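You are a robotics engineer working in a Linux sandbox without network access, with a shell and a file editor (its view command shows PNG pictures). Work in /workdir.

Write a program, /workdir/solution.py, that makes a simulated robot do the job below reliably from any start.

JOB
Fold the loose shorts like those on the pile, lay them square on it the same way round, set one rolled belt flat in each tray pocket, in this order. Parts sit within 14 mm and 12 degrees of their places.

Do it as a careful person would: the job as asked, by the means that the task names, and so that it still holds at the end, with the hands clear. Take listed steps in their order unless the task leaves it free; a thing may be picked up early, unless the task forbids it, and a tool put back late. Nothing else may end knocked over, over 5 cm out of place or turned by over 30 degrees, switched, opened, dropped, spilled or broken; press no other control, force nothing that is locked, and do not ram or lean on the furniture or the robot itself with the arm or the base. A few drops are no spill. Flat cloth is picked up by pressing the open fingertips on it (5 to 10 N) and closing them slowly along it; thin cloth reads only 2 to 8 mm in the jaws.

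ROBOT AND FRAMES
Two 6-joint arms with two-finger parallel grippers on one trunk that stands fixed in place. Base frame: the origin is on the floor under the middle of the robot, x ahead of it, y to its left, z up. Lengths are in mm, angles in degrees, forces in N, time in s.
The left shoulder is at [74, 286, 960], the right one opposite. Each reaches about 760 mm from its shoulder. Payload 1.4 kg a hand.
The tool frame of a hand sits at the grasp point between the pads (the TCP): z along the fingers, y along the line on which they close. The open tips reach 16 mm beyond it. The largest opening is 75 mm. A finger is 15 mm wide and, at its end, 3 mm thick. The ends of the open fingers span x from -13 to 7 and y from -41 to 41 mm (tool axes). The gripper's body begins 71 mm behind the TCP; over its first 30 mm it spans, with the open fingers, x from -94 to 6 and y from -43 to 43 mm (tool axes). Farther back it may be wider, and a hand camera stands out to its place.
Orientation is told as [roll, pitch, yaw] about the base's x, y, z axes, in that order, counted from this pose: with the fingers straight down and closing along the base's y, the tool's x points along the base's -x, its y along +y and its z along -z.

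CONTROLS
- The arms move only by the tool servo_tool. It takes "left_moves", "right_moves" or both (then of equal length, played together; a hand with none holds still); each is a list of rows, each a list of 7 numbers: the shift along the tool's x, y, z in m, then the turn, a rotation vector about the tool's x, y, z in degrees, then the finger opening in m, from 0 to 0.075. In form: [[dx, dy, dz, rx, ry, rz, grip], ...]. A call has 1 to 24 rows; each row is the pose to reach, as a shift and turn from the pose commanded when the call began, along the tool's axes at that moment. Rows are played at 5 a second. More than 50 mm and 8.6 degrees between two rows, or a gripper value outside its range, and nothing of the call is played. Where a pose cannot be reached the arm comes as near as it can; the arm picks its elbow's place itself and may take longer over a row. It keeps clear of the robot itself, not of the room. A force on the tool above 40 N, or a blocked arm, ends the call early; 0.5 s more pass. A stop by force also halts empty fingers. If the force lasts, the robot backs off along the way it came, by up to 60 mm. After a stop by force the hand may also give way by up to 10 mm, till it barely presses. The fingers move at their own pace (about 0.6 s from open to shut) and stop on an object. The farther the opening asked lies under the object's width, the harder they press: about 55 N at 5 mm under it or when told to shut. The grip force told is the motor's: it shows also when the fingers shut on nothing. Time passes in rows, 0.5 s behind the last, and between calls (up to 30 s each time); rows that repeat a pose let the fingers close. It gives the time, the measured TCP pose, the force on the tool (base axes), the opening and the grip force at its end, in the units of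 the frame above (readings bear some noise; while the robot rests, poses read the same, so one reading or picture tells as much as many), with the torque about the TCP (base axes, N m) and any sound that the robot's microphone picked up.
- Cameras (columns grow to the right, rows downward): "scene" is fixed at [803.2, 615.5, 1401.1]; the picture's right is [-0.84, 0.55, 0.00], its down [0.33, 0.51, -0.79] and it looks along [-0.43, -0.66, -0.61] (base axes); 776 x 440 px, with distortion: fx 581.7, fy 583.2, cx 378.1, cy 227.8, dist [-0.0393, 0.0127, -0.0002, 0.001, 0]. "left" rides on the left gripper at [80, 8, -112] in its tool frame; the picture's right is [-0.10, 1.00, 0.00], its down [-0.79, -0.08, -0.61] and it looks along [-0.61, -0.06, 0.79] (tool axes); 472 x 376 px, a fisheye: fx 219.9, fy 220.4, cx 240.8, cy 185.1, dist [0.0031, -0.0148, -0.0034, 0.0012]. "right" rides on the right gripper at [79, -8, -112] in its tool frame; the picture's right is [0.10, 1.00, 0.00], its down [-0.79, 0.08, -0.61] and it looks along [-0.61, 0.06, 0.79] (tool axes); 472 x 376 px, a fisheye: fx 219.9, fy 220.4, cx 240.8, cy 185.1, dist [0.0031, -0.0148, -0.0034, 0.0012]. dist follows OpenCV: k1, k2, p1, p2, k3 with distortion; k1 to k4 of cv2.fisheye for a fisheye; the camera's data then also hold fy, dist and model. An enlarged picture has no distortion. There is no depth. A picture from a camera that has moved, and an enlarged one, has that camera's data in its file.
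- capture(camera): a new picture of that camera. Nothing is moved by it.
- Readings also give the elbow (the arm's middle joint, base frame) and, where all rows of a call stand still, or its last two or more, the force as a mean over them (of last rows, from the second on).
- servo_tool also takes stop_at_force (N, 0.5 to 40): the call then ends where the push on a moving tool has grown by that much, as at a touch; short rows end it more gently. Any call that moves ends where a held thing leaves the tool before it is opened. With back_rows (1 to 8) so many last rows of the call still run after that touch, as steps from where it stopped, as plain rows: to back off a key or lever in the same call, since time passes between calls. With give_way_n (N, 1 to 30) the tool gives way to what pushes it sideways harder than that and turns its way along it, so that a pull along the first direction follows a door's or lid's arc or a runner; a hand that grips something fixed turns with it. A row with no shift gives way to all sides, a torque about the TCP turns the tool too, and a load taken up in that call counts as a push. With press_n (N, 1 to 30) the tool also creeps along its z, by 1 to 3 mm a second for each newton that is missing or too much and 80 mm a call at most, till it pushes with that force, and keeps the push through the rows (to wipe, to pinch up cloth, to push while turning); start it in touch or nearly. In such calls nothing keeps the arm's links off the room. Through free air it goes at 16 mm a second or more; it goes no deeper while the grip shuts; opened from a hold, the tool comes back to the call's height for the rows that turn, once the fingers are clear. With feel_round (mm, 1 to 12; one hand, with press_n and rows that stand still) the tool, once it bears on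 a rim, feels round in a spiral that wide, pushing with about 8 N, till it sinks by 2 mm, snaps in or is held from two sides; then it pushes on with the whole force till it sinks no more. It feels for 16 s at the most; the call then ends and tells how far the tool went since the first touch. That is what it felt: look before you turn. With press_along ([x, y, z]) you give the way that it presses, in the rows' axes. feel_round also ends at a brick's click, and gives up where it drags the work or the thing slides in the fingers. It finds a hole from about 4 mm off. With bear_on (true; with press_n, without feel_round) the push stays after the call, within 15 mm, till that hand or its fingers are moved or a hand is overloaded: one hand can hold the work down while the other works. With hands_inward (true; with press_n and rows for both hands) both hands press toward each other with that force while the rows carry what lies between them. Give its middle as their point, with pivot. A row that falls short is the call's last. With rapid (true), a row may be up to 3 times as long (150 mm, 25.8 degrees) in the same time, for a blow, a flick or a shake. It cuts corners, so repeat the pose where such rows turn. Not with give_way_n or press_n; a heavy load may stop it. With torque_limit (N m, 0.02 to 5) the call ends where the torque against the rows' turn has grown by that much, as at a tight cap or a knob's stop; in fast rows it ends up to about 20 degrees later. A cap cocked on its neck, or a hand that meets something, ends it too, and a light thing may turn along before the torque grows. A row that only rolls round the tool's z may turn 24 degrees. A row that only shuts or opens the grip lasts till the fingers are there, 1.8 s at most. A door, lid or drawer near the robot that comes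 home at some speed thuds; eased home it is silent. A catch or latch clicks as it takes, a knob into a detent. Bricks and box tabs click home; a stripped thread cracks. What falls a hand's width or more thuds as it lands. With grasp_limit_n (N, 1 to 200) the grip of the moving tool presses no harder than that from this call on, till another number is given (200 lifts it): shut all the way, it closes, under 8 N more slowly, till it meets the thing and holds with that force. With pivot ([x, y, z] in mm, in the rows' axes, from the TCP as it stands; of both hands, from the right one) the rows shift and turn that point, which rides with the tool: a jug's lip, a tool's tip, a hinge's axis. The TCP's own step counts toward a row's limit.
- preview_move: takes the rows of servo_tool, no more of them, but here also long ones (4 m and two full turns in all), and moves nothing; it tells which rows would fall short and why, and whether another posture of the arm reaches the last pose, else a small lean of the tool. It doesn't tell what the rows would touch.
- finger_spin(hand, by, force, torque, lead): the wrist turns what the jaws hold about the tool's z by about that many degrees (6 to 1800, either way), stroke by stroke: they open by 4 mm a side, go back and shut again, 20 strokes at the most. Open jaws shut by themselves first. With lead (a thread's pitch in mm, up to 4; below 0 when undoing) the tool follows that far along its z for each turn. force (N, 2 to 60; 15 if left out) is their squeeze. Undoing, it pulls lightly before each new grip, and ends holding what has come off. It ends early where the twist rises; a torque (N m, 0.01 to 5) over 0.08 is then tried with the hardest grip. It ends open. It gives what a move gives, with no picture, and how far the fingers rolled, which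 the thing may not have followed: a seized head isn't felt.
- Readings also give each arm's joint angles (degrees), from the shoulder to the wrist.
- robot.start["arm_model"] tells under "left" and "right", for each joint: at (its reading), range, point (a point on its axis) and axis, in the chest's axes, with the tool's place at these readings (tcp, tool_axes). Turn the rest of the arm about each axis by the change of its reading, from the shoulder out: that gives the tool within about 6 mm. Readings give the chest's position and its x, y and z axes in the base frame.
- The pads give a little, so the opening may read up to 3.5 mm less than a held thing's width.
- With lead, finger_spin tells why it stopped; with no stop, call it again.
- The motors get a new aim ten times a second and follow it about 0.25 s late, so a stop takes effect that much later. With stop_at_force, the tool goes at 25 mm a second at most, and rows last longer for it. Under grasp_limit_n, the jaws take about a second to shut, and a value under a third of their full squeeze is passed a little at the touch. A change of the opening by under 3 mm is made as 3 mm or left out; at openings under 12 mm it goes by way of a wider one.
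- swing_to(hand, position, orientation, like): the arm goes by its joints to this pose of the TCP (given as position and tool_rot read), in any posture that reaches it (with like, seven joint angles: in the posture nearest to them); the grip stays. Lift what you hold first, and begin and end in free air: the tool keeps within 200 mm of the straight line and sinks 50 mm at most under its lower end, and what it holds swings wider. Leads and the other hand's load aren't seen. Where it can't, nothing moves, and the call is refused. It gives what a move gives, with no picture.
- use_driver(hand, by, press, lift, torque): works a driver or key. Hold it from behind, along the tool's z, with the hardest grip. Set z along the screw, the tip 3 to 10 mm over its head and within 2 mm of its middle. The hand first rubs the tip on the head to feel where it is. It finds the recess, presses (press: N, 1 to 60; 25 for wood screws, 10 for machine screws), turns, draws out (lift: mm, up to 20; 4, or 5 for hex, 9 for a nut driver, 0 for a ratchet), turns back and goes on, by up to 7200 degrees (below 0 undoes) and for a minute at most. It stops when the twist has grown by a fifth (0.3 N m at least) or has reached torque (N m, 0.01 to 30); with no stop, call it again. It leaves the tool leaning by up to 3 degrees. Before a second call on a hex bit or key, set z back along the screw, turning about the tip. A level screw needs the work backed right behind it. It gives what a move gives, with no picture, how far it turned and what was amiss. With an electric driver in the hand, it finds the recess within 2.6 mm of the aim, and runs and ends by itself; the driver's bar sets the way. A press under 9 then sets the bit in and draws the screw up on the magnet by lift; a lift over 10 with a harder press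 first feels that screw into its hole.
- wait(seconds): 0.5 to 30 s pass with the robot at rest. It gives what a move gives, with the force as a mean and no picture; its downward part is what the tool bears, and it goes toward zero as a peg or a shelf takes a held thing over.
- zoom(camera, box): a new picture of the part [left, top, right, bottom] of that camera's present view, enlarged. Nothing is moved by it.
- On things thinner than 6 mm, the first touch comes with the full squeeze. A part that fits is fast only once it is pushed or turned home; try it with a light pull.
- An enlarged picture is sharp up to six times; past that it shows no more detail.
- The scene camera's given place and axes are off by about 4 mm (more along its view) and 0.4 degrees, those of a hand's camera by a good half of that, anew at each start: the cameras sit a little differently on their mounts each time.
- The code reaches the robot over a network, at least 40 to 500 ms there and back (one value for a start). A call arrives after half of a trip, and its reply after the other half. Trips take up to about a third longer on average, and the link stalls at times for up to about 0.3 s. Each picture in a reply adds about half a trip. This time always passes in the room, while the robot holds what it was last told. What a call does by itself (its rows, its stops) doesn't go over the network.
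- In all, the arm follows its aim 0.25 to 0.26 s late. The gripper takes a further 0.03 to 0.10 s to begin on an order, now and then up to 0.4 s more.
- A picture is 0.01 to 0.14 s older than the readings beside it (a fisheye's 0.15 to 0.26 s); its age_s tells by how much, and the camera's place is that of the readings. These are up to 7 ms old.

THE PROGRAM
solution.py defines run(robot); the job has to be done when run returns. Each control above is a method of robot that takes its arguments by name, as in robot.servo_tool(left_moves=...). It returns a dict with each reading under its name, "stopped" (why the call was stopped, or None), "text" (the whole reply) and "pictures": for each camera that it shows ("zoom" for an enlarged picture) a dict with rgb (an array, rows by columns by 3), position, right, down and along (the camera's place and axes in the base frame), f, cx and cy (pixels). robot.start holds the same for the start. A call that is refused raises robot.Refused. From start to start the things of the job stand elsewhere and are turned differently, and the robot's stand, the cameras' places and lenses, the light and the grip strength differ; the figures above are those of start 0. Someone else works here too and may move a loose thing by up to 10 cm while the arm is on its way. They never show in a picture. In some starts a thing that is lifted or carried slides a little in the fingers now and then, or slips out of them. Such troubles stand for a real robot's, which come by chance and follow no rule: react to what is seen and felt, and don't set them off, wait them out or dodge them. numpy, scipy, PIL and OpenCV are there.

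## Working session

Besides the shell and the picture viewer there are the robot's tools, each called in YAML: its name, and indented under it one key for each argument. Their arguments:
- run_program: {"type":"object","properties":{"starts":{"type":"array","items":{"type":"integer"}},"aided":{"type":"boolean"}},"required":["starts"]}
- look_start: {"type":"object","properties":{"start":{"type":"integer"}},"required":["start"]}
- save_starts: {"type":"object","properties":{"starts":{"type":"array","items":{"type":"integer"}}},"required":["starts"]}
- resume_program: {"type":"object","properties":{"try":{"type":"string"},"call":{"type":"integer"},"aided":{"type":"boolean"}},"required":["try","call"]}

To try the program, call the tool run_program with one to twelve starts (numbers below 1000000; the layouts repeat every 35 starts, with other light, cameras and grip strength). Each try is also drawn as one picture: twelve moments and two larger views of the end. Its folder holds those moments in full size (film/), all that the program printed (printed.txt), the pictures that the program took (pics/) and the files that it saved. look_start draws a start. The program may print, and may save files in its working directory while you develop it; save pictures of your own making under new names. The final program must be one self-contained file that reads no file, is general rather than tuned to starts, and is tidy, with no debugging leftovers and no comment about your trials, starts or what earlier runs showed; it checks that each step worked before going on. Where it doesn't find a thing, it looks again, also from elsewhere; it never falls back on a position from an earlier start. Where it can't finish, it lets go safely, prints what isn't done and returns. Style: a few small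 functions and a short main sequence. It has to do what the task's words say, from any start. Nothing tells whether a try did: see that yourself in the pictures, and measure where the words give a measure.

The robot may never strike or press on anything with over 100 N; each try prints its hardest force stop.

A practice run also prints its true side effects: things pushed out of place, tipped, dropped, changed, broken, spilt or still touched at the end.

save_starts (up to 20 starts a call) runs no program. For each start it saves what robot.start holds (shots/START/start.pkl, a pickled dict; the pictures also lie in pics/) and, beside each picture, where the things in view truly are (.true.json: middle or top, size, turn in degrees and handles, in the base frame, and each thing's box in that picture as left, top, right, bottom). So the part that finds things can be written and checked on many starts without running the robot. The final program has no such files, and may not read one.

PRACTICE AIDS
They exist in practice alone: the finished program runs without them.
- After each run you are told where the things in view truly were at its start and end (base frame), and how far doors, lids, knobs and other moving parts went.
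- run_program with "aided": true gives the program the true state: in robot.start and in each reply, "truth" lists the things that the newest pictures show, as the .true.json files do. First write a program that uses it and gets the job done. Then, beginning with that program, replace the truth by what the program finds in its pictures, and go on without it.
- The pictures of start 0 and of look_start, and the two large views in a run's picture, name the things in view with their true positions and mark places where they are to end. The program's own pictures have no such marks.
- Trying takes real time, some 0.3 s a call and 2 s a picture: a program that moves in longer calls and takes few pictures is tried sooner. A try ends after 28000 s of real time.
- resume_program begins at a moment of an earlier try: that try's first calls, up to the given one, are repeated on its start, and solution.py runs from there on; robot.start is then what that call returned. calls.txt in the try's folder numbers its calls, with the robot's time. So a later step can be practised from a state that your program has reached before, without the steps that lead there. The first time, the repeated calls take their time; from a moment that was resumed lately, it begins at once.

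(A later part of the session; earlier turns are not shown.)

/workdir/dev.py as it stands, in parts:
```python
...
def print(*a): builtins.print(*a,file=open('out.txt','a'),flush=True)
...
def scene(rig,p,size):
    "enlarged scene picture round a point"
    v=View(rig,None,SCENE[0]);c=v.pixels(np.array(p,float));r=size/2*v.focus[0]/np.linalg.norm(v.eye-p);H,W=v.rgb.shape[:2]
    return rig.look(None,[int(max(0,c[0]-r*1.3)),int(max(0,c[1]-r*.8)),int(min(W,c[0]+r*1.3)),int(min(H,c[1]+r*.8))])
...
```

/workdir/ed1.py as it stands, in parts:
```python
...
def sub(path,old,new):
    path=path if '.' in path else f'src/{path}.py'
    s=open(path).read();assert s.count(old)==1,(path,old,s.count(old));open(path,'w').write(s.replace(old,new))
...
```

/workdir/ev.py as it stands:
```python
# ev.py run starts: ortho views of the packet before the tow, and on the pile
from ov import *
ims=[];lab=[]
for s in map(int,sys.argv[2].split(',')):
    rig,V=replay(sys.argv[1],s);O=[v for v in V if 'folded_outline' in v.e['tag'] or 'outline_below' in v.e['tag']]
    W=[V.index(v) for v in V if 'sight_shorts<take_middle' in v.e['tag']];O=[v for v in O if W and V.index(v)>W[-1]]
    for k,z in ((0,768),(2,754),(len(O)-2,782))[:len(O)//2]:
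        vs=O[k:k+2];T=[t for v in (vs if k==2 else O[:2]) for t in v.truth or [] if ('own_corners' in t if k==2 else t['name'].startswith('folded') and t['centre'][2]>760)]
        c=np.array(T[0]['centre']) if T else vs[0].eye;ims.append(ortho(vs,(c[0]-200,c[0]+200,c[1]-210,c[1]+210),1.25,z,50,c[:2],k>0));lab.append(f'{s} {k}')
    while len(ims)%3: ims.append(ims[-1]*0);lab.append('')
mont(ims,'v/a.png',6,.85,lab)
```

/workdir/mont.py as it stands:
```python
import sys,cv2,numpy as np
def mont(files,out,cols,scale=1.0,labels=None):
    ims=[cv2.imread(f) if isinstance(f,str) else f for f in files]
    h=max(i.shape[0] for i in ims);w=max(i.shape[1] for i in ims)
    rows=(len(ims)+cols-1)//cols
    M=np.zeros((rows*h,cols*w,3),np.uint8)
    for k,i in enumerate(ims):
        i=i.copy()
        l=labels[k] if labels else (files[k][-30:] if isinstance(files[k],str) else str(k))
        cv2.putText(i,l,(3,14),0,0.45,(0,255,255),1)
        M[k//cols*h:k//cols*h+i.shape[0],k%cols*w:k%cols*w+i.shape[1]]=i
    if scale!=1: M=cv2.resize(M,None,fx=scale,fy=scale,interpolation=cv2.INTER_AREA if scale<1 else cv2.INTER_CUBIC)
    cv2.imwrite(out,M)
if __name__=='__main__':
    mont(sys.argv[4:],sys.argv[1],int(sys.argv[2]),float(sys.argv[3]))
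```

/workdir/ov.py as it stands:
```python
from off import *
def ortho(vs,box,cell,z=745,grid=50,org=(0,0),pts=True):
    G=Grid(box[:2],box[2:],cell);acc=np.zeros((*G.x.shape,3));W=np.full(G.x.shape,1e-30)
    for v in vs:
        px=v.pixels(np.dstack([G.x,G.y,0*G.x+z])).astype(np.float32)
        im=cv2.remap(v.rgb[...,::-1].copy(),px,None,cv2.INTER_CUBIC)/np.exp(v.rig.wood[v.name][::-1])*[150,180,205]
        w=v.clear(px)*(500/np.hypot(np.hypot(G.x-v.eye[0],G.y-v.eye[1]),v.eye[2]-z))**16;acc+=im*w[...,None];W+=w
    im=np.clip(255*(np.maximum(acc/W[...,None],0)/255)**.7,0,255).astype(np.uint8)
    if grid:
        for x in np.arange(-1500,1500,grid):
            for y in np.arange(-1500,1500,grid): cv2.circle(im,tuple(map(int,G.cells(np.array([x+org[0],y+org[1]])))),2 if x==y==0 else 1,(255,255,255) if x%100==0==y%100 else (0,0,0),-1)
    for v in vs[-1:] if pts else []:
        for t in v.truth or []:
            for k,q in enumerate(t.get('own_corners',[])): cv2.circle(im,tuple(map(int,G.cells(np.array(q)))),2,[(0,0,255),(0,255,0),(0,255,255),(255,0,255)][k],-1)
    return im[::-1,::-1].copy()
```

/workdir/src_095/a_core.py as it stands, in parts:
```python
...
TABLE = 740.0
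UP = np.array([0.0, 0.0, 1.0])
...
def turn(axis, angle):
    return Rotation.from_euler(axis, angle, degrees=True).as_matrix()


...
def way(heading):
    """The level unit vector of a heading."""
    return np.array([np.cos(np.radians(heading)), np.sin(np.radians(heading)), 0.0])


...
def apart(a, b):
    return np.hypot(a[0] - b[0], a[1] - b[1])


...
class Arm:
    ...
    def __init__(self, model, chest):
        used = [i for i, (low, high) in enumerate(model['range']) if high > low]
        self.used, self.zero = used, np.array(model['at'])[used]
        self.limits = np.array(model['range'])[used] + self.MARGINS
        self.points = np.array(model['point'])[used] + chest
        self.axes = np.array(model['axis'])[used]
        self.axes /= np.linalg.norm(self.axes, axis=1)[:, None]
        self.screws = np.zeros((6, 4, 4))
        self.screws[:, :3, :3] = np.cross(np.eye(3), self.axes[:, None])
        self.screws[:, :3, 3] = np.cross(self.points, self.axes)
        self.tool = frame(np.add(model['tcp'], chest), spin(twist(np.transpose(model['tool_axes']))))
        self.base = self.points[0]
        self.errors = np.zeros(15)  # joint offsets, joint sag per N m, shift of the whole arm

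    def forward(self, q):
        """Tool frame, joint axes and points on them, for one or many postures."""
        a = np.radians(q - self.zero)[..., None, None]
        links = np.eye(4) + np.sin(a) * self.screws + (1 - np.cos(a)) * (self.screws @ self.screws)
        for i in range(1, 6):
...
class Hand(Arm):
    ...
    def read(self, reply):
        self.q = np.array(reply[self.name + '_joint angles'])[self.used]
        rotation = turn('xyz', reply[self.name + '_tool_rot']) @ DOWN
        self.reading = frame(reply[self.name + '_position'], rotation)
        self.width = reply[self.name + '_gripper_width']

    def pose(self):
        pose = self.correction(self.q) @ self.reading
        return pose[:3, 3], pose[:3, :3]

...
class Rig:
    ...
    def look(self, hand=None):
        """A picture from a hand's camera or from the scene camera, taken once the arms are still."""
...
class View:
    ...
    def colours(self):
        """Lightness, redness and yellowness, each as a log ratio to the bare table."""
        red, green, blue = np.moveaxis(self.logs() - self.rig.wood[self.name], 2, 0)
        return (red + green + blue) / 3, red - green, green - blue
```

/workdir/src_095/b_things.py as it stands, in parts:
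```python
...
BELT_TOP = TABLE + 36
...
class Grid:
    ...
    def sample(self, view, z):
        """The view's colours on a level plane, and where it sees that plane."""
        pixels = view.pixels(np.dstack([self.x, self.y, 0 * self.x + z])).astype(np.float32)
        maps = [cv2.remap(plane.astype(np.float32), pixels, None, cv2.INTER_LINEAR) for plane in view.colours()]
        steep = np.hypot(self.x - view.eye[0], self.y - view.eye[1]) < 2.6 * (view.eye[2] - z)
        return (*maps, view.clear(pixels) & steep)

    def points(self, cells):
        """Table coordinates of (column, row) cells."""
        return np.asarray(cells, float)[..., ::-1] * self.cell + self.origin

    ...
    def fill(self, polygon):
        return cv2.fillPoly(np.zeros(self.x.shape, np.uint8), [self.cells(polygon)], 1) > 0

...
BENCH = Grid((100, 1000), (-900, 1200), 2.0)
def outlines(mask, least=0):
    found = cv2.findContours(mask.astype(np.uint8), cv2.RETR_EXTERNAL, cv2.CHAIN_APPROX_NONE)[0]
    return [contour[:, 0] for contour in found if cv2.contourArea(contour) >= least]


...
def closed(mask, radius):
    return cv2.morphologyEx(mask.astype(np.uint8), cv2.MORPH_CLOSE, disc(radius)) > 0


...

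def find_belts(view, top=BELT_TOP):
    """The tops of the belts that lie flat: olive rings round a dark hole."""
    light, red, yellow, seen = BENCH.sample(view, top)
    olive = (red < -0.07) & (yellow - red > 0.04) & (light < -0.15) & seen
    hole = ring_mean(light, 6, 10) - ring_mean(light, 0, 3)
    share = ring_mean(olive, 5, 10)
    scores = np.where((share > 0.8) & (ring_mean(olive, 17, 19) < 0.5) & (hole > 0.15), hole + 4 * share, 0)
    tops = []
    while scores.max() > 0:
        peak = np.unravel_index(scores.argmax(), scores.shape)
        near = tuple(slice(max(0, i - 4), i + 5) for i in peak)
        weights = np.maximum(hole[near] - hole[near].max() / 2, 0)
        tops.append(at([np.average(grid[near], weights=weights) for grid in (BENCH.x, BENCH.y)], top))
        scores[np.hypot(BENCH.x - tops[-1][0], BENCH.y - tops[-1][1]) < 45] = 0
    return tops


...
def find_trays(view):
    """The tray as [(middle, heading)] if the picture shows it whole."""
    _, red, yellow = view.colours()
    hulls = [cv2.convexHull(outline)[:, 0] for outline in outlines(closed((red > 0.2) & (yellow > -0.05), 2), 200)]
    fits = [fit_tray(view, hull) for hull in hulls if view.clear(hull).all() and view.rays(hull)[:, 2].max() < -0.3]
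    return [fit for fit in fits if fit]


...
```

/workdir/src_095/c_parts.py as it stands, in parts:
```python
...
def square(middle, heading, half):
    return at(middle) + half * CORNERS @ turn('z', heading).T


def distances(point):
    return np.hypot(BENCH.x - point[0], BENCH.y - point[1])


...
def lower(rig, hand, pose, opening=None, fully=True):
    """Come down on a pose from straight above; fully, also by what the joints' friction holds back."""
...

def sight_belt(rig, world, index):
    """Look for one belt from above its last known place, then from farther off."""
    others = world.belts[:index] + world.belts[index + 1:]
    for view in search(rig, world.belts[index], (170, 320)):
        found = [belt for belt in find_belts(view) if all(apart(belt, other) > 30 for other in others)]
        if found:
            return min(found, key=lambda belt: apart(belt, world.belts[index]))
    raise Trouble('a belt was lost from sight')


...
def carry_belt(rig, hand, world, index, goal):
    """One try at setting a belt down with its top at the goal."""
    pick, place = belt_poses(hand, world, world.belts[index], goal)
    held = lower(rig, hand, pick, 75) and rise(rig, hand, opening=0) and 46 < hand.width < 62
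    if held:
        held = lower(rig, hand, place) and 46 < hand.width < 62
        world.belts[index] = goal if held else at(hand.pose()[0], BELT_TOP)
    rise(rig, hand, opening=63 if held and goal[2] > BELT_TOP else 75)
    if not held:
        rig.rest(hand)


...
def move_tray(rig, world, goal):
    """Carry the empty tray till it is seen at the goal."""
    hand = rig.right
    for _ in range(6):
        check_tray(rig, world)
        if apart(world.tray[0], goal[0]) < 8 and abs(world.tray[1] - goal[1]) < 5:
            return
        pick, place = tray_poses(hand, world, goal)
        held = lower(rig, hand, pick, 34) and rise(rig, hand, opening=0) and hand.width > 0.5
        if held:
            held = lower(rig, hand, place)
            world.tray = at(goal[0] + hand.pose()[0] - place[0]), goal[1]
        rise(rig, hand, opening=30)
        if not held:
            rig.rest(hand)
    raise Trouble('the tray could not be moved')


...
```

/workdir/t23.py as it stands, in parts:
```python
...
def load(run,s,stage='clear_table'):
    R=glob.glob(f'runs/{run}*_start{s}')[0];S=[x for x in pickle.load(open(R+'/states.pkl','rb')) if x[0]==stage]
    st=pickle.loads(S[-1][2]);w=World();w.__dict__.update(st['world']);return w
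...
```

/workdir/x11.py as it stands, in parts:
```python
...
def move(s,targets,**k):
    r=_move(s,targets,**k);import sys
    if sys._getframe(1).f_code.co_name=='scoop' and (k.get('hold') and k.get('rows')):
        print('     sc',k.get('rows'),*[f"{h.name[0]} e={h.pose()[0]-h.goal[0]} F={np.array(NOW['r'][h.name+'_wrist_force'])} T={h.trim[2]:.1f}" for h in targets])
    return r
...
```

```bash
cd /workdir; cat src/e_pile.py src/f_main.py; cat dev.py x11.py ed1.py; cat sm.sh lg.sh; cat t79.py
```

```text
# ---------------------------------------------------------------- onto the pile

def lie_of(outline):
    """Middle, heading and size of folded shorts that have their folds toward the robot and on the left."""
    def slant(side):
        first, last = (rim(outline, middle_of(outline) + s * way(side + 90), side) for s in (-85, 85))
        return wrap(heading_of(last - first) - side - 90)

    heading = 0
    for _ in range(4):
        heading += (slant(heading + 90) + slant(heading + 180)) / 2
    axes = turn('z', heading)[:2, :2]
    low, high = (outline @ axes).min(0), (outline @ axes).max(0)
    return at(axes @ (low + high) / 2), heading, high - low


def left_to_go(path):
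    return np.r_[np.cumsum(np.hypot(*np.diff(path, axis=0).T)[::-1])[::-1], 0]


def trail(path, heading):
    """The headings that a towed packet takes: it swings into line fast on the table, slowly on the pile."""
    headings = [heading]
    for step, on_table in zip(np.diff(path, axis=0), np.interp(left_to_go(path), [100, 400], [0, 1])):
        share, course = np.degrees(np.hypot(*step) / (290 - 190 * on_table)), heading_of(step) + 13 * on_table
        middle = headings[-1] + share / 2 * np.sin(np.radians(course - headings[-1]))
        headings.append(headings[-1] + share * np.sin(np.radians(course - middle)))
    return np.array(headings)


def plan_tow(hand, start, heading, goal, final):
    """A path for the held corner, with the headings, that brings the packet to the goal at the final heading."""
    shares = np.linspace(0, 1, 25)

    def path(knots):
        return CubicSpline(shares[::6], [start[:2], *knots.reshape(4, 2)])(shares)

    def misses(knots):
        points = path(knots)
        headings, steps = trail(points, heading), np.diff(points, axis=0).T
        steering, lengths = wrap(heading_of(steps) - headings[:-1]), np.hypot(*steps)
        middle_miss = points[-1] - goal[:2] - 180 * (way(headings[-1]) - way(final))[:2]
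        return np.r_[middle_miss, 3 * (headings[-1] - final), (0.01 + 0.03 * shares[1:] ** 2) * steering,
                     0.5 * np.maximum(abs(steering) - 60, 0), 0.03 * lengths, 0.2 * np.diff(lengths),
                     2 * np.maximum(np.hypot(*(points - hand.base[:2]).T) - 748, 0)]

    lead = apart(start, goal) / 3 * way(final)[:2]
    guess = [start[:2] + (goal[:2] - start[:2]) * s - 4 * s * (1 - s) * lead for s in (0.25, 0.5, 0.75, 1)]
    points = path(least_squares(misses, np.ravel(guess), max_nfev=60).x)
    return points, trail(points, heading)


def flat_grip(hand, point, heading):
    """The pose with flat jaws at the point, the fingers as near to the heading as the reach allows."""
    radius, bearing = hand.radius(point), hand.bearing(point)
    swing = np.interp(radius, [480, 600, 700, 750], [60, 45, 25, 8])
    bank = np.interp(radius, [340, 480, 600, 700, 750], [35, 50, 62, 70, 76])
    rotation = lean_on(bearing + np.clip(heading - bearing, -swing, 26) + 90, -1, bank, 0)
    return point - 10 * rotation[:, 2], rotation


def silhouette(grid, view, outline, floor, thickness):
    """The table that a flat thing hides from a view."""
    scales = [(view.eye[2] - TABLE) / (view.eye[2] - floor - share * thickness) for share in (0, 0.5, 1)]
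    casts = [view.eye[:2] + (outline - view.eye[:2]) * np.reshape(scale, (-1, 1)) for scale in scales]
    return np.any([grid.fill(cast) for cast in casts], axis=0)


def watch_tow(rig, world):
    """A picture of the towed packet and the pile from the right hand, held high beside them."""
    share = np.interp(world.pile[1], [430, 850], [0, 1])
    rig.swing(rig.right, np.array([30, 30, 55, 30, 55, -112]) + share * np.array([35, 0, 0, -5, 25, 0]))
    return rig.look(rig.right)


def sight_turn(view, pile, shape, held, expected):
    """How far a shape has turned about the held point: the best match of its and the pile's silhouette."""
    grid = Grid((held[0] - 250, held[0] + 450), (held[1] - 480, held[1] + 300), 3.0)
    *colours, seen = grid.sample(view, TABLE)
    evidence = np.pad(seen * (1.0 * is_cloth(*colours) - is_wood(*colours)), 12).astype(np.float32)
    under, beside = silhouette(grid, view, pile, TABLE + 4, 26), grid.clearance(~grid.fill(pile))
    slips = np.hypot(*np.mgrid[-12:13, -12:13]) ** 2

    def match(angle):
        outline = held[:2] + shape @ turn('z', angle)[:2, :2].T
        columns, rows = np.clip(grid.cells(outline), 0, np.subtract(beside.shape[::-1], 1)).T
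        floor = np.maximum(np.interp(beside[rows, columns], [0, 70], [PILE_TOP, TABLE]),
                           held[2] - 8 - 0.4 * np.linalg.norm(shape, axis=1))
        hidden = (under | silhouette(grid, view, outline, floor + 4, 18)).astype(np.float32)
        return (cv2.matchTemplate(evidence, hidden, cv2.TM_CCORR) - 1.25 * slips).max() - 0.1 * (angle - expected) ** 2

    return max(expected + np.arange(-25, 26), key=match)


def take_packet(rig, world):
    """The left hand takes the folded shorts by their near left corner."""
    hand = rig.left
    rig.move({rig.right: (None, None, 0)})
    rig.rest(rig.right)
    world.pile_outline = outline_below(rig, world, world.pile, PILE_TOP - 8)
    place, facing, _ = lie_of(world.pile_outline)
    for _ in range(TRIES):
        outline = outline_below(rig, world, world.packet, TABLE + 14)
        middle, heading, size = lie_of(outline)
        for inset in range(45, 95, 5):
            edge = rim(outline, middle + (size[1] / 2 - inset) * way(heading + 90), heading + 180)
            held = edge + 12 * way(heading)
            goal = place + turn('z', facing - heading) @ (held - middle) + 11 * way(facing + 90)
            if hand.radius(goal) < 740:
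                break
        rotation = flat_grip(hand, edge, heading + 35)[1]
        rig.swing(hand, hand.posture(at(edge, 930), rotation))
        edges = {hand: (edge + 3 * UP, rotation)}
        scoop(rig, edges, 70, 8)
        if holds(hand, 2.4):
            pull = heading + heading_of((-88, 150 - inset))
            world.tow = held, goal, pull, facing - heading, 0.93 * (outline[::4] - held[:2])
            return
        withdraw(rig, edges, 70, 16)
    raise Trouble('the folded shorts could not be taken up')


def tow(rig, world):
    """Tow the folded shorts onto the pile in legs, steering by how they are seen to turn."""
    hand, (point, goal, pull, final, shape) = rig.left, world.tow
    fingers, turned = heading_of(hand.goal[1][:, 2]), 0
    for rest in (430, 280, 170, 85, 0):
        points, headings = plan_tow(hand, point, pull + turned, goal, pull + final)
        to_go = left_to_go(points)
        leg = [i for i in range(1, len(points)) if to_go[i] >= rest][::-int(np.ceil(24 / to_go[-2]))][::-1]
        if not leg:
            continue
        heights = np.interp(to_go, [0, 80], [PILE_TOP + 26, PILE_TOP + 38])
        path = [flat_grip(hand, at(points[i], heights[i]), fingers + headings[i] - pull) for i in leg]
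        rig.move({hand: path}, step=45, hold=1, load=0.7)
        rig.settle(hand, within=4 if rest else 2)
        check_hold(hand)
        if rest:
            point = at(points[leg[-1]], heights[leg[-1]])
            view, expected = watch_tow(rig, world), headings[leg[-1]] - pull
            turned = sight_turn(view, world.pile_outline[::4], shape, point, expected) + 5  # the top leads the outline


def leave_packet(rig, world):
    """Draw the fingers off the folded shorts, and see that they lie square on the pile."""
    hand, (place, facing, size) = rig.left, lie_of(world.pile_outline)
    rig.move({hand: (hand.goal[0] - 6 * UP, None)}, load=0)
    rig.move({hand: (None, None, 28)}, rows=2, hold=1)
    clear = hand.goal[0] - 45 * hand.goal[1][:, 2] - 25 * way(facing)
    rig.move({hand: [(clear, None), (clear + 80 * UP, None)]})
    hand.trim = np.zeros(3)
    rig.rest(rig.right)
    middle, heading, extent = lie_of(outline_below(rig, world, world.pile, PILE_TOP + 10))
    rig.rest(hand)
    if apart(middle, place) > 20 or abs(heading - facing) > 12 or (extent - size).max() > 35:
        raise Trouble('the shorts do not lie square on the pile')
# ---------------------------------------------------------------- the job

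def let_go(rig):
    """Set down what the hands hold, open them and take them clear."""
    for hand in rig.hands:
        hand.restart()
        if hand.grip == 0 and hand.width > 1:
            rig.move({hand: (at(hand.goal[0], min(hand.goal[0][2], 810)), None)}, step=25)
    rig.move({hand: (None, None, min(75, hand.width + 25)) for hand in rig.hands}, hold=1)
    rig.rest(*rig.hands)


def attempt(rig, world, goal, steps):
    """Take the steps toward a goal. Tells whether they all worked."""
    try:
        for step in steps:
            step(rig, world)
        return True
    except (Trouble, rig.robot.Refused) as trouble:
        print(f'Not done: {goal} ({trouble}).')
        let_go(rig)
        return False


FOLDING = [take_corner, draw_out, catch_corner, lay_out, take_spine, fold_along, take_middle, fold_across]


def run(robot):
    rig, world = Rig(robot), World()
    if attempt(rig, world, 'the shorts and the belts', [survey, find_cloth]):
        attempt(rig, world, 'folding and stacking the shorts', [clear_table, *FOLDING, take_packet, tow, leave_packet])
        attempt(rig, world, 'filling the tray', [fill_tray])


# ======== development wrapper
import pickle,time,traceback
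np.set_printoptions(precision=1,suppress=True,linewidth=200)
import builtins
def print(*a): builtins.print(*a,file=open('out.txt','a'),flush=True)
LOG=[];STATES=[];NOW={'t':0};T0=time.time()
_call,_look=Rig.call,Rig.look
def call(s,control,**a):
    r=_call(s,control,**a);NOW['t']=r.get('time_s',NOW['t']);NOW['r']=r
    ex=[l[:170] for l in r['text'].split('\n') if l and not l.startswith(('left_','right_','chest','time_s','left joints','right joints','truth','stops so far','hardest','stopped in'))] if control in('servo_tool','swing_to') else []
    if ex or r.get('stopped'): print('   !!',NOW['t'],control,r.get('stopped'),ex)
    return r
def look(s,hand=None,box=None):
    v=View(s,hand,s.call('zoom',camera=hand.name if hand else 'scene',box=box)['pictures']['zoom']) if box else _look(s,hand);r=NOW['r'];pic=dict(r['pictures']['zoom' if box else v.name])
    import sys;f=sys._getframe(1);tag=f.f_code.co_name+'<'+f.f_back.f_code.co_name
    e=dict(pic=pic,cam=v.name,q=v.q,opening=v.opening,truth=r.get('truth'),t=NOW['t'],tag=tag,cal=(s.left.errors,s.right.errors,s.mounts,s.wood),pose={h.name:h.pose() for h in s.hands})
    pic['rgb']=cv2.imencode('.png',pic['rgb'])[1]
    LOG.append(e);open('log.pkl','ab').write(pickle.dumps(e));v.truth=r.get('truth');v.index=len(LOG)-1
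    return v
Rig.call,Rig.look=call,look
def say(rig,tag,*hs):
    for h in hs or rig.hands:
        p,R=h.pose();print(f"{tag} t={NOW['t']} {h.name[0]} p={p} e={p-h.goal[0]} re={twist(R@h.goal[1].T)} w={h.width} q={h.q.astype(int)}")
def mark(rig,world,name):
    st=dict(hands=[h.__dict__ for h in rig.hands],mounts=rig.mounts,wood=rig.wood,scores=rig.scores,world=world.__dict__)
    STATES.append((name,NOW['t'],pickle.dumps(st)));pickle.dump(STATES,open('states.pkl','wb'));print('==',name,'t',NOW['t'],'real',int(time.time()-T0))
def restore(robot):
    import zlib,base64
    st=pickle.loads(zlib.decompress(base64.b64decode(STATE[min(STATE,key=lambda t:abs(t-robot.start['time_s']))])));rig=Rig.__new__(Rig);rig.robot=robot;rig.mounts=st['mounts'];rig.wood=st['wood'];rig.scores=st['scores']
    rig.left,rig.right=rig.hands=tuple(Hand.__new__(Hand) for _ in 'lr')
    for h,d in zip(rig.hands,st['hands']): h.__dict__=d
    world=World();world.__dict__.update(st['world']);return rig,world
def steps(robot,*fs):
    rig,world=restore(robot) if STATE else (Rig(robot),World())
    names=[f.__name__ for f in fs]
    try:
        for f in fs[names.index(FROM) if FROM in names else 0:]:
            mark(rig,world,f.__name__);f(rig,world)
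        mark(rig,world,'end')
    except Exception: print(traceback.format_exc()[-1500:]);builtins.print(traceback.format_exc()[-150:])
    rig.look()
def traced(name,after=None):
    f=globals()[name]
    def g(*a,**k):
        r=f(*a,**k)
        short=lambda x: x.name if isinstance(x,Hand) else '' if isinstance(x,(Rig,World,View)) else 'R' if getattr(x,'shape',0)==(3,3) else '..' if getattr(x,'size',0)>24 else '('+' '.join(map(short,x))+')' if isinstance(x,(tuple,list)) else '{'+' '.join(short(k)+':'+short(v) for k,v in x.items())+'}' if isinstance(x,dict) else f'{x:.1f}' if isinstance(x,float) else str(x)
        print(f"{NOW['t']:.0f} {name}",short(a),'->',short(r))
        if after: after(*a)
        return r
    globals()[name]=g
def scene(rig,p,size):
    "enlarged scene picture round a point"
    v=View(rig,None,SCENE[0]);c=v.pixels(np.array(p,float));r=size/2*v.focus[0]/np.linalg.norm(v.eye-p);H,W=v.rgb.shape[:2]
    return rig.look(None,[int(max(0,c[0]-r*1.3)),int(max(0,c[1]-r*.8)),int(min(W,c[0]+r*1.3)),int(min(H,c[1]+r*.8))])
SCENE=[]
_steps=steps
def steps(robot,*fs):
    SCENE.append(robot.capture(camera='scene')['pictures']['scene']);_steps(robot,*fs)
def cloth_truth(*vs):
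    for v in vs:
        for t in v.truth or []:
            if 'own_corners' in t: return np.array(t['own_corners'])
def widths(rig,*a): print('      w',rig.left.width,rig.right.width)
for n in 'lie_of find_spine raised_belts set_aside'.split(): traced(n)
for n in 'pinch scoop'.split(): traced(n,widths)
REF={}
def shorts_truth(*vs):
    for v in vs:
        for t in v.truth or []:
            if 'own_corners' in t: return t
_move=Rig.move
def move(s,targets,**k):
    r=_move(s,targets,**k);import sys
    if sys._getframe(1).f_code.co_name=='scoop' and (k.get('hold') and k.get('rows')):
        print('     sc',k.get('rows'),*[f"{h.name[0]} e={h.pose()[0]-h.goal[0]} F={np.array(NOW['r'][h.name+'_wrist_force'])} T={h.trim[2]:.1f}" for h in targets])
    return r
Rig.move=move
_turn=sight_turn
def sight_turn(view,pile,shape,held,expected):
    a=_turn(view,pile,shape,held,expected);t=shorts_truth(view)
    if t and 'P' in REF:
        P=np.array(t['own_corners']+[t['neck']])@[1,1j,0];Q=REF['P'];r=((P-P.mean())*(Q-Q.mean()).conj()).sum()
        print('turn expected %.1f seen %.1f rigid %.1f'%(expected,a,np.degrees(np.angle(r))),held)
    else: print('turn expected %.1f seen %.1f'%(expected,a))
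    return a
_folded=outline_below
def outline_below(rig,world,middle,z):
    o=_folded(rig,world,middle,z);T=[t for e in LOG[-2:] for t in e['truth'] or []];s=[t for t in T if 'own_corners' in t]
    if s and z<760: REF['P']=np.array(s[0]['own_corners']+[s[0]['neck']])@[1,1j,0]
    return o
_leave=leave_packet
def leave_packet(rig,world):
    try: _leave(rig,world)
    except Trouble as e: print('TROUBLE',e)
    try: scene(rig,world.pile,480)
    except Exception: pass
    T=[t for e in LOG[:-4:-1] for t in e['truth'] or []];s=[t for t in T if 'own_corners' in t];p=[t for t in T if t['name'].startswith('folded') and t['centre'][2]>758]
    if s and p:
        s,p=s[0],p[0];R=turn('z',p['yaw']+90);f=lambda k:((np.array(s[k])-p['centre'])@R).round().astype(int).tolist()
        print('RESULT centre',f('centre'),'corners',f('corners'),'own',f('own_corners'),'neck',f('neck'),s['top_z'],s['lies_open'],p['centre'],p['yaw'])
def run(robot): steps(robot,survey,find_cloth,clear_table,*FOLDING,take_packet,tow,leave_packet,fill_tray)
import re
def sub(path,old,new):
    path=path if '.' in path else f'src/{path}.py'
    s=open(path).read();assert s.count(old)==1,(path,old,s.count(old));open(path,'w').write(s.replace(old,new))
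def fn(path,name,new):
    path=path if '.' in path else f'src/{path}.py'
    s=open(path).read();m=re.search(r'^def '+name+r'\(.*?(?=^\S[^\n]*\n(?<!^def '+name+r'\())',s+'\n#\n',re.S|re.M) 
    i=s.index('def '+name+'(');j=re.search(r'\n\n\n(?=\S)|\Z',s[i:]);open(path,'w').write(s[:i]+new.strip('\n')+(s[i+j.start():] or '\n'))
#!/bin/bash
r=$1;shift
for s in "$@"; do echo "--- $s"; grep -E "^(flat|half|folded|RESULT|TROUBLE|turn|left_b|.*Trouble:|.*Error)|lie_of|!!|scoop|^      w|     sc" runs/${r}_start$s/out.txt | sed -z 's/\n      w/ w/g' | sed 's/ 740\. *\]/]/g; s/; the commanded pose is now the measured one//; s/servo_tool//; s/ hand out of reach, approached as far as the arm can//' | cut -c1-200; done
#!/bin/bash
# lg.sh run from-stage starts...
r=$1;f=$2;shift;shift
for s in "$@"; do echo "=== $s"; sed -n "/== $f/,\$p" runs/${r}_start$s/out.txt | grep -v '^  File\|^    [a-z~^ ]*[a-z~^(]\{3\}\|^ t=\|^Trace\|^== \(flat\|half\|folded\|ending\)' | sed 's/ hand out of reach, approached as far as the arm can//; s/ 740\. *\]/]/g; s/; the commanded pose is now the measured one//; s/servo_tool//' | tr -d "'" | cut -c1-${W:-190} | sed -z 's/\n      w/ w/g'; done
from off import *
import re
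D=[]
for run,ss,bias in (('092','43,45,46,50',0),('093','51,52,54,57,58,59,61,63,77,144,60',0),('094','68,72',5),('095','110,79,83,84,88,91,97,100,101,104,82,130',5)):
  for s in map(int,ss.split(',')):
    rig,V=replay(run,s);S=pickle.load(open(f'runs/{run}_start{s}/states.pkl','rb'))
    st={x[0]:pickle.loads(x[2]) for x in S}
    if 'leave_packet' not in st: continue
    point,goal,pull,final,shape=st['tow']['world']['tow'];rig.left.__dict__=st['tow']['hands'][0];hand=rig.left
    txt=open(f'runs/{run}_start{s}/out.txt').read();T=np.array(re.findall(r'turn expected (\S+) seen (\S+) rigid (\S+)',txt),float)
    W=[v for v in V if 'watch_tow' in v.e['tag']];k=V.index(W[0]);k2=V.index(W[-1])
    sh=lambda vs:[t for v in vs for t in v.truth or [] if 'own_corners' in t][0]
    t0=sh(V[k-2:k]);tr=[sh([v]) for v in W]+[sh(V[k2+1:k2+4])]
    legs=[];turned=0;j=0;p0=point.copy()
    for rest in (430,280,170,85,0):
        pts,hs=plan_tow(hand,point,pull+turned,goal,pull+final);tg=left_to_go(pts)
        leg=[i for i in range(1,len(pts)) if tg[i]>=rest][::-int(np.ceil(24/tg[-2]))][::-1]
        if not leg: continue
        legs.append(dict(path=np.array([point[:2]]+[pts[i] for i in leg]),rest=rest,exp=hs[leg[-1]]-pull,seen=T[j,1] if rest else np.nan,truth=tr[j]))
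        if rest: point=at(pts[leg[-1]]);turned=T[j,1]+bias
        j+=1
    pile=[t for v in V for t in v.truth or [] if t['name'].startswith('folded') and t['centre'][2]>758][0]
    D.append(dict(run=run,s=s,p0=p0,goal=goal,pull=pull,final=final,t0=t0,legs=legs,pile=pile,shape=shape))
    c0=np.array(t0['centre'])[:2]-p0[:2];ph0=heading_of(-c0)
    print(run,s,'r0 %.0f ph0-pull %.0f want %.0f'%(np.hypot(*c0),wrap(ph0-pull),final),' | '.join('e%.0f s%.0f c%.0f r%.0f'%(l['exp']-final,l['seen']-final,wrap(heading_of(l['path'][-1]-np.array(l['truth']['centre'])[:2])-ph0-final),apart(l['path'][-1],l['truth']['centre'])) for l in legs),'end-goal',(legs[-1]['path'][-1]-goal[:2]).round())
pickle.dump(D,open('tows.pkl','wb'))
```

```bash
cd /workdir; cat off.py; time python3 t79.py; for s in 110 79 83 84 88 91 97 100 101 104 82 130; do echo -n "$s "; grep RESULT runs/095_start$s/out.txt | cut -c1-220; done
```

```text
# offline helpers
import glob,pickle,json,sys,numpy as np,cv2
from mont import mont
np.set_printoptions(precision=2,suppress=True,linewidth=200)
exec(''.join(open(f).read()+'\n\n' for f in sorted(glob.glob('/workdir/src/[a-y]_*.py'))))
class Fake:
    class Refused(Exception): pass
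    def __init__(s,start): s.start=start
def start(s):
    d=pickle.load(open(f'/workdir/shots/{s}/start.pkl','rb'));rig=Rig(Fake(d));V={}
    for h in (rig.left,rig.right,None):
        n=h.name if h else 'scene';V[n]=View(rig,h,d['pictures'][n]);rig.wood[n]=V[n].wood_colour()
    return rig,V
def entries(R):
    L=[];f=open(R+'/log.pkl','rb')
    while True:
        try: L.append(pickle.load(f))
        except Exception: return L
def replay(run,s,raw=False):
    R=glob.glob(f'/workdir/runs/{run}*_start{s}')[0];L=entries(R)
    d=pickle.load(open(f'/workdir/shots/{s%35}/start.pkl','rb'));rig=Rig(Fake(d));V=[]
    try:
        st=pickle.loads(pickle.load(open(R+'/states.pkl','rb'))[0][2])
        for h,dd in zip(rig.hands,st['hands']): h.__dict__.update(dd)
    except Exception as e: print(e)
    for e in L:
        h={'left':rig.left,'right':rig.right,'scene':None}[e['cam']];e['pic']['rgb']=cv2.imdecode(e['pic']['rgb'],1)
        if not raw: rig.left.errors,rig.right.errors,rig.mounts,_=e['cal']
        rig.wood=e['cal'][3]
        if h: h.q,h.width=e['q'],e['opening']
        v=View(rig,h,e['pic']);v.truth=e['truth'];v.e=e;V.append(v)
    return rig,V
def truths(V,name): return np.array(list({tuple(t['centre']) for v in V for t in v.truth or [] if t['name']==name}))
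def dry(hand,path,step=30):
    "worst shortfall, worst joint step and postures along a path of poses"
    pts=[(np.array(p,float),r,0,0) for p,r in path];q=hand.posture(*pts[0][:2]);worst=jump=0;qs=[q.astype(int).tolist()]
    for a,b in zip(pts,pts[1:]):
        n=int(np.ceil(max(1,np.linalg.norm(b[0]-a[0])/step,np.linalg.norm(twist(a[1].T@b[1]))/7.8)))
        for i in range(n):
            p,r,*_=between(a,b,(i+1)/n);q2=hand.solve(p,r,q);P=hand.forward(q2)[0]
            worst=max(worst,np.linalg.norm(P[:3,3]-p)+np.linalg.norm(twist(r@P[:3,:3].T)));jump=max(jump,abs(q2-q).max());q=q2
        qs.append(q.astype(int).tolist())
    return int(worst),int(jump),qs
092 43 r0 139 ph0-pull 11 want 11 e-83 s-76 c-71 r104 | e-34 s-36 c-35 r127 | e-17 s-16 c-16 r135 | e-3 s-8 c-2 r133 | e-2 snan c0 r142 end-goal [-1.  1.]
092 45 r0 139 ph0-pull 15 want -7 e-76 s-71 c-70 r110 | e-38 s-40 c-38 r117 | e-16 s-8 c-14 r135 | e10 s-4 c5 r139 | e-5 snan c-1 r140 end-goal [-3.  2.]
092 46 r0 139 ph0-pull 12 want 8 e-77 s-77 c-77 r114 | e-33 s-37 c-40 r126 | e-19 s-20 c-21 r133 | e-10 s-14 c-12 r133 | e-2 snan c1 r136 end-goal [-1.  1.]
092 50 r0 145 ph0-pull 10 want -7 e-54 s-57 c-57 r124 | e-23 s-30 c-30 r130 | e-19 s-13 c-16 r143 | e6 s-1 c5 r149 | e-2 snan c2 r151 end-goal [-1.  0.]
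093 51 r0 142 ph0-pull 14 want -26 e-32 s-31 c-31 r133 | e-20 s-31 c-29 r130 | e-19 s-14 c-18 r141 | e5 s3 c5 r149 | e0 snan c-1 r147 end-goal [-0. -0.]
093 52 r0 144 ph0-pull 11 want -14 e-59 s-58 c-57 r123 | e-27 s-31 c-31 r129 | e-17 s-11 c-14 r142 | e8 s4 c4 r146 | e-0 snan c-4 r144 end-goal [-0.  0.]
093 54 r0 144 ph0-pull 12 want 11 e-83 s-84 c-82 r118 | e-37 s-43 c-47 r133 | e-18 s-27 c-24 r142 | e-18 s-12 c-13 r144 | e3 snan c4 r143 end-goal [2. 3.]
093 57 r0 137 ph0-pull 13 want 9 e-65 s-70 c-70 r116 | e-28 s-36 c-38 r122 | e-21 s-19 c-24 r133 | e-2 s-7 c-4 r127 | e-2 snan c0 r140 end-goal [-1.  1.]
093 58 r0 140 ph0-pull 11 want -1 e-84 s-77 c-76 r112 | e-37 s-39 c-40 r124 | e-18 s-18 c-18 r138 | e-6 s-7 c-3 r135 | e-0 snan c1 r146 end-goal [0. 0.]
093 59 r0 140 ph0-pull 12 want 12 e-79 s-78 c-77 r111 | e-35 s-34 c-39 r126 | e-13 s-17 c-17 r134 | e-12 s-18 c-16 r136 | e-4 snan c-3 r141 end-goal [-3.  3.]
093 61 r0 140 ph0-pull 13 want -15 e-53 s-52 c-52 r120 | e-26 s-31 c-30 r118 | e-18 s-12 c-14 r134 | e7 s3 c3 r139 | e-0 snan c-4 r137 end-goal [-0. -0.]
093 63 r0 141 ph0-pull 13 want -6 e-60 s-59 c-60 r131 | e-29 s-40 c-40 r132 | e-24 s-16 c-23 r142 | e5 s5 c3 r145 | e2 snan c-7 r146 end-goal [-0.  1.]
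093 77 r0 137 ph0-pull 12 want 6 e-85 s-81 c-78 r105 | e-36 s-37 c-39 r123 | e-16 s-16 c-18 r129 | e-6 s-9 c-7 r131 | e-1 snan c0 r133 end-goal [-1.  1.]
093 144 r0 141 ph0-pull 13 want 2 e-57 s-54 c-53 r115 | e-23 s-21 c-23 r123 | e-6 s1 c-5 r140 | e14 s7 c6 r141 | e-2 snan c-6 r143 end-goal [-1. -1.]
093 60 r0 152 ph0-pull 10 want -11 e-70 s-63 c-62 r135 | e-32 s-36 c-37 r140 | e-19 s-18 c-18 r154 | e-4 s-5 c-2 r159 | e-0 snan c2 r158 end-goal [0. 0.]
094 68 r0 142 ph0-pull 12 want -3 e-67 s-66 c-67 r123 | e-28 s-37 c-39 r128 | e-18 s-20 c-22 r143 | e3 s-2 c-1 r145 | e0 snan c-8 r146 end-goal [-0. -0.]
094 72 r0 147 ph0-pull 10 want 4 e-64 s-64 c-68 r131 | e-28 s-40 c-43 r136 | e-21 s-23 c-26 r144 | e2 s-2 c-2 r145 | e1 snan c-8 r160 end-goal [-0.  0.]
095 110 r0 131 ph0-pull 13 want -8 e-81 s-66 c-63 r87 | e-40 s-30 c-31 r103 | e7 s1 c2 r111 | e13 s-0 c4 r115 | e-4 snan c-11 r118 end-goal [-3. -0.]
095 79 r0 142 ph0-pull 9 want -24 e-20 s-24 c-27 r135 | e-10 s-16 c-19 r137 | e-6 s-3 c-5 r141 | e15 s11 c9 r144 | e3 snan c-7 r130 end-goal [-1.  2.]
095 83 r0 139 ph0-pull 10 want -2 e-78 s-75 c-71 r113 | e-38 s-39 c-37 r119 | e-9 s-11 c-12 r141 | e6 s-1 c-3 r140 | e-0 snan c-10 r146 end-goal [-0. -0.]
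095 84 r0 116 ph0-pull 12 want 4 e-40 s-20 c-27 r86 | e-7 s-9 c-8 r88 | e3 s-1 c-1 r102 | e4 s-8 c2 r112 | e-4 snan c7 r108 end-goal [-2. -2.]
095 88 r0 135 ph0-pull 13 want 20 e-70 s-68 c-69 r110 | e-29 s-36 c-36 r117 | e-14 s-15 c-16 r131 | e7 s1 c1 r132 | e0 snan c-9 r134 end-goal [-0. -0.]
095 91 r0 148 ph0-pull 10 want 9 e-85 s-85 c-82 r117 | e-36 s-39 c-43 r133 | e-13 s-21 c-19 r138 | e-10 s-17 c-13 r143 | e-1 snan c-1 r142 end-goal [-0.  0.]
095 97 r0 139 ph0-pull 10 want -4 e-48 s-53 c-52 r116 | e-24 s-31 c-28 r118 | e-12 s-5 c-7 r131 | e16 s9 c8 r139 | e2 snan c-8 r134 end-goal [-1.  2.]
095 100 r0 130 ph0-pull 12 want -1 e-54 s-53 c-51 r110 | e-21 s-21 c-17 r109 | e1 s-2 c-2 r127 | e6 s1 c2 r136 | e0 snan c-1 r124 end-goal [-0. -0.]
095 101 r0 142 ph0-pull 8 want -13 e-51 s-56 c-55 r120 | e-21 s-28 c-26 r122 | e-11 s-4 c-6 r137 | e16 s12 c10 r139 | e5 snan c-4 r135 end-goal [-2.  4.]
095 104 r0 130 ph0-pull 12 want -4 e-53 s-52 c-50 r102 | e-21 s-24 c-21 r107 | e-5 s-1 c-3 r125 | e16 s2 c6 r128 | e-3 snan c-7 r124 end-goal [-2. -1.]
095 82 r0 139 ph0-pull 14 want -2 e-82 s-75 c-74 r101 | e-35 s-37 c-36 r111 | e-9 s-11 c-13 r133 | e6 s-4 c-2 r134 | e-2 snan c-6 r135 end-goal [-1.  0.]
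095 130 r0 137 ph0-pull 10 want -10 e-71 s-69 c-66 r112 | e-33 s-36 c-35 r119 | e-10 s-7 c-10 r134 | e14 s7 c8 r135 | e1 snan c-9 r135 end-goal [-0.  1.]
110 RESULT centre [-41, 24, 19] corners [[-131, 151, 28], [-169, -103, -2], [20, -139, 24], [122, 120, 15]] own [[20, -139, 24], [-5, -146, 23], [77, -40, 57], [84, -51, 23]] neck [121, 110, 17] 821.0 0.29 [530.0, 429.0, 764
79 RESULT centre [-27, 36, 19] corners [[-143, 164, 21], [-130, -125, 19], [23, -159, 6], [108, 168, 13]] own [[59, -103, 13], [26, -151, 15], [115, -23, 24], [101, 3, 19]] neck [106, 148, 16] 811.0 0.31 [445.0, 728.0, 764.
83 RESULT centre [-18, 2, 20] corners [[-117, 153, 22], [-146, -129, 21], [62, -162, 2], [131, 103, 19]] own [[57, -152, 26], [62, -162, 2], [90, -86, 28], [84, -31, 13]] neck [130, 93, 20] 810.0 0.29 [622.0, 644.0, 764.0] 
84 RESULT centre [-3, 54, 21] corners [[74, 203, -19], [-123, 135, 14], [-55, -118, 18], [125, -72, 27]] own [[131, -61, 35], [96, -108, 7], [112, 55, 57], [129, 50, 24]] neck [74, 203, -19] 821.0 0.29 [412.0, 927.0, 764.0]
88 RESULT centre [-22, 14, 19] corners [[125, 131, 17], [-128, 143, 25], [-151, -114, 10], [39, -158, 11]] own [[53, -134, 33], [38, -146, 14], [98, -40, 60], [110, -48, 26]] neck [125, 131, 17] 824.0 0.29 [412.0, 791.0, 76
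91 RESULT centre [-10, 36, 19] corners [[92, 185, -2], [-128, 157, 29], [-113, -114, 24], [105, -129, -8]] own [[109, -117, -3], [78, -143, 7], [109, 23, 52], [103, 19, 18]] neck [92, 185, -2] 822.0 0.31 [511.0, 585.0, 764.
97 RESULT centre [-21, 20, 19] corners [[-130, 157, 24], [-129, -130, 4], [39, -168, 11], [115, 143, 22]] own [[77, -129, 19], [39, -168, 11], [86, -40, 57], [106, -11, 29]] neck [113, 133, 21] 821.0 0.31 [487.0, 839.0, 764
100 RESULT centre [-16, 29, 20] corners [[109, 153, 13], [-137, 152, 19], [-103, -123, 21], [99, -111, 5]] own [[103, -101, 14], [68, -141, 16], [115, -15, 33], [92, -22, 26]] neck [109, 153, 13] 811.0 0.29 [506.0, 856.0, 76
101 RESULT centre [-21, 30, 20] corners [[-127, 152, 29], [-142, -106, 15], [70, -145, 5], [103, 168, 13]] own [[75, -140, 15], [26, -154, 22], [113, 7, 52], [88, -7, 17]] neck [103, 168, 13] 816.0 0.31 [487.0, 775.0, 764.0]
104 RESULT centre [-24, 25, 21] corners [[-129, 142, 24], [-147, -105, 5], [72, -143, 7], [115, 146, 10]] own [[77, -132, 15], [14, -156, 21], [105, -17, 43], [69, -29, 13]] neck [115, 146, 10] 817.0 0.3 [449.0, 880.0, 764.0
82 RESULT centre [-18, 23, 20] corners [[116, 141, 15], [-125, 145, 24], [-133, -109, 12], [98, -118, 13]] own [[98, -118, 13], [59, -140, 23], [101, -39, 49], [85, -2, 13]] neck [116, 131, 16] 814.0 0.29 [555.0, 661.0, 764
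130 RESULT centre [-21, 17, 20] corners [[-118, 145, 37], [-151, -108, 12], [47, -161, 14], [119, 135, 15]] own [[51, -117, 39], [47, -161, 14], [92, -58, 40], [99, -7, 25]] neck [116, 115, 19] 809.0 0.29 [521.0, 664.0, 764.
real	0m24.198s
user	0m23.247s
sys	0m0.876s
```

```bash
cd /workdir; cat > ed4.py <<'EOF'
exec(open('ed1.py').read())
sub('a_core',"""        self.base = self.points[0]
        self.errors = np.zeros(15)  # joint offsets, joint sag per N m, shift of the whole arm
""","""        self.errors = np.zeros(15)  # joint offsets, joint sag per N m, shift of the whole arm

    @property
    def base(self):
        return self.points[0] + self.errors[12:]
""")
sub('b_things','''def find_belts(view, top=BELT_TOP):''','''def is_belt(light, red, yellow):
    return (red < -0.07) & (yellow - red > 0.04) & (light < -0.15)


def is_tray(light, red, yellow):
    return (red > 0.2) & (yellow > -0.05)


def find_belts(view, top=BELT_TOP):''')
sub('b_things',"olive = (red < -0.07) & (yellow - red > 0.04) & (light < -0.15) & seen","olive = is_belt(light, red, yellow) & seen")
sub('b_things',"""    _, red, yellow = view.colours()
    hulls = [cv2.convexHull(outline)[:, 0] for outline in outlines(closed((red > 0.2) & (yellow > -0.05), 2), 200)]""",
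"""    hulls = [cv2.convexHull(outline)[:, 0] for outline in outlines(closed(is_tray(*view.colours()), 2), 200)]""")
sub('c_parts','''def sight_belt(rig, world, index):''','''def share_below(rig, hand, pose, opening, area, z, test):
    """Hover over a pose and look: how much of an area the thing that is to be taken still fills."""
    rig.move({hand: (pose[0] + 65 * UP, pose[1], opening)}, hold=1)
    *colours, seen = BENCH.sample(rig.look(hand), z)
    return (test(*colours) & area & seen).sum() / max(1, (area & seen).sum())


def sight_belt(rig, world, index):''')
sub('c_parts',"""    held = lower(rig, hand, pick, 75) and rise""","""    if share_below(rig, hand, pick, 75, distances(world.belts[index]) < 22, BELT_TOP, is_belt) < 0.4:
        return
    held = lower(rig, hand, pick) and rise""")
sub('c_parts',"""        held = lower(rig, hand, pick, 34) and rise""","""        if share_below(rig, hand, pick, 34, BENCH.fill(square(*world.tray, 68)), TABLE + 11, is_tray) < 0.75:
            continue
        held = lower(rig, hand, pick) and rise""")
sub('e_pile',"goal = place + turn('z', facing - heading) @ (held - middle) + 11 * way(facing + 90)",
 "goal = place + turn('z', facing - heading) @ (held - middle) + turn('z', facing) @ [8, 11, 0]")
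sub('e_pile',"""            world.tow = held, goal, pull, facing - heading, 0.93""","""            lead = 4.5 + 0.15 * (inset - 45)  # by so much the top layer turns farther than the outline
            world.tow = held, goal, pull, facing - heading - lead, 0.93""")
sub('e_pile',"point, expected) + 5  # the top leads the outline","point, expected)")
EOF
python3 ed4.py; sed -i "s/for n in 'lie_of find_spine raised_belts set_aside'/for n in 'lie_of find_spine raised_belts set_aside share_below'/" x11.py
python3 - <<'EOF'
import pickle,glob,numpy as np
from off import *
for d in sorted(glob.glob('runs/09[2-5]_start*')):
    try: S=pickle.load(open(d+'/states.pkl','rb'))
    except Exception: continue
    st={x[0]:pickle.loads(x[2]) for x in S}
    if 'tow' in st:
        h=st['tow']['hands'];g=st['tow']['world']['tow'][1];s=int(d.split('start')[1])
        print(d,s%35,h[0]['errors'][12:].round(),h[1]['errors'][12:].round(),'r',round(apart(g,h[0]['points'][0])),round(apart(g,h[0]['points'][0]+h[0]['errors'][12:])))
EOF
```

```text
runs/092_start43 8 [9. 0. 0.] [-10.  -1.   4.] r 585 580
runs/092_start45 10 [10.  3. -1.] [-1. -9. -0.] r 600 593
runs/092_start46 11 [-3.  2.  1.] [ 4.  4. -1.] r 536 535
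runs/092_start50 15 [-13.  -1.   1.] [11. -3. -3.] r 666 673
runs/093_start144 4 [ 8. -2. -1.] [38. -7. -7.] r 702 700
runs/093_start51 16 [ 5.  0. -1.] [10.  1.  0.] r 636 633
runs/093_start52 17 [ 7.  5. -1.] [4. 2. 0.] r 645 637
runs/093_start54 19 [ 2. -1.  1.] [-1. -1.  3.] r 516 516
runs/093_start55 20 [ 8. -3. -1.] [-12.  -4.   2.] r 654 651
runs/093_start57 22 [ 3.  5. -2.] [15.  1. -2.] r 564 558
runs/093_start58 23 [ 8.  5. -1.] [-8.  4.  4.] r 532 523
runs/093_start59 24 [ 1.  0. -1.] [-4. -5.  3.] r 532 531
runs/093_start60 25 [ 3. -1.  0.] [-20.  -2.   1.] r 604 603
runs/093_start61 26 [ 6.  4. -0.] [23.  0. -3.] r 559 552
runs/093_start63 28 [18. -1. -5.] [16. -3. -1.] r 576 567
runs/093_start77 7 [16. -3. -3.] [-5. -1.  3.] r 474 467
runs/094_start68 33 [ 2. -1. -2.] [11.  2. -3.] r 548 548
runs/094_start72 2 [12.  2. -1.] [-1. -2.  1.] r 511 504
runs/095_start100 30 [-19.  -4.  -0.] [ 1. -6.  2.] r 739 752
runs/095_start101 31 [-7.  2. -0.] [-3. -3.  1.] r 704 706
runs/095_start104 34 [-16.   2.   0.] [ 4. -4. -0.] r 737 742
runs/095_start110 5 [10.  0. -1.] [-9. -4.  6.] r 434 426
runs/095_start130 25 [ 2. -1. -1.] [-19.  -3.   1.] r 616 615
runs/095_start79 9 [18.  7. -2.] [ 7. -0. -0.] r 682 667
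runs/095_start82 12 [-2. -1.  3.] [-8. -1.  5.] r 600 602
runs/095_start83 13 [-5.  0.  2.] [-0.  2.  4.] r 645 648
runs/095_start84 14 [-13.  -2.   3.] [-1. -7.  1.] r 740 745
runs/095_start88 18 [-9.  2. -2.] [-7. -0.  3.] r 586 588
runs/095_start91 21 [-0. -5.  2.] [10. -1.  1.] r 504 508
runs/095_start97 27 [-7.  1.  1.] [-3.  3.  3.] r 737 739
```

```bash
cd /workdir; python3 ev.py 095 84,100,104,97; grep -E "lie_of|turn exp|!!" runs/095_start84/out.txt | cut -c1-200; python3 - <<'EOF'
import json,glob
for s in range(35):
    T=json.load(open(glob.glob(f'/workdir/shots/{s}/pics/*scene.true.json')[0]))
    T=T if isinstance(T,list) else T.get('things',T)
    p=[t for t in T if t['name'].startswith('folded')]
    if p: print(s,p[0]['centre'][:2],round(p[0]['yaw']+90),end=' | ')
EOF
```

```text
553 lie_of (..) -> ([413.4 936.3 740. ] 6.6 [277.2 314.3])
565 lie_of (..) -> ([494.9 137.1 740. ] 2.7 [255.7 302. ])
turn expected -36.0 seen -16.0 rigid -11.0 [653.6 748.9 810. ]
turn expected -2.7 seen -4.7 rigid 5.2 [551.8 853.3 810. ]
turn expected 6.7 seen 2.7 rigid 14.7 [442.6 904.4 810. ]
turn expected 8.0 seen -4.0 rigid 16.4 [366.8 941.6 810. ]
626 lie_of (..) -> ([413.4 936.3 740. ] 6.6 [277.2 314.3])
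651 lie_of (..) -> ([413.  954.2 740. ] 6.9 [295.9 335.9])
```

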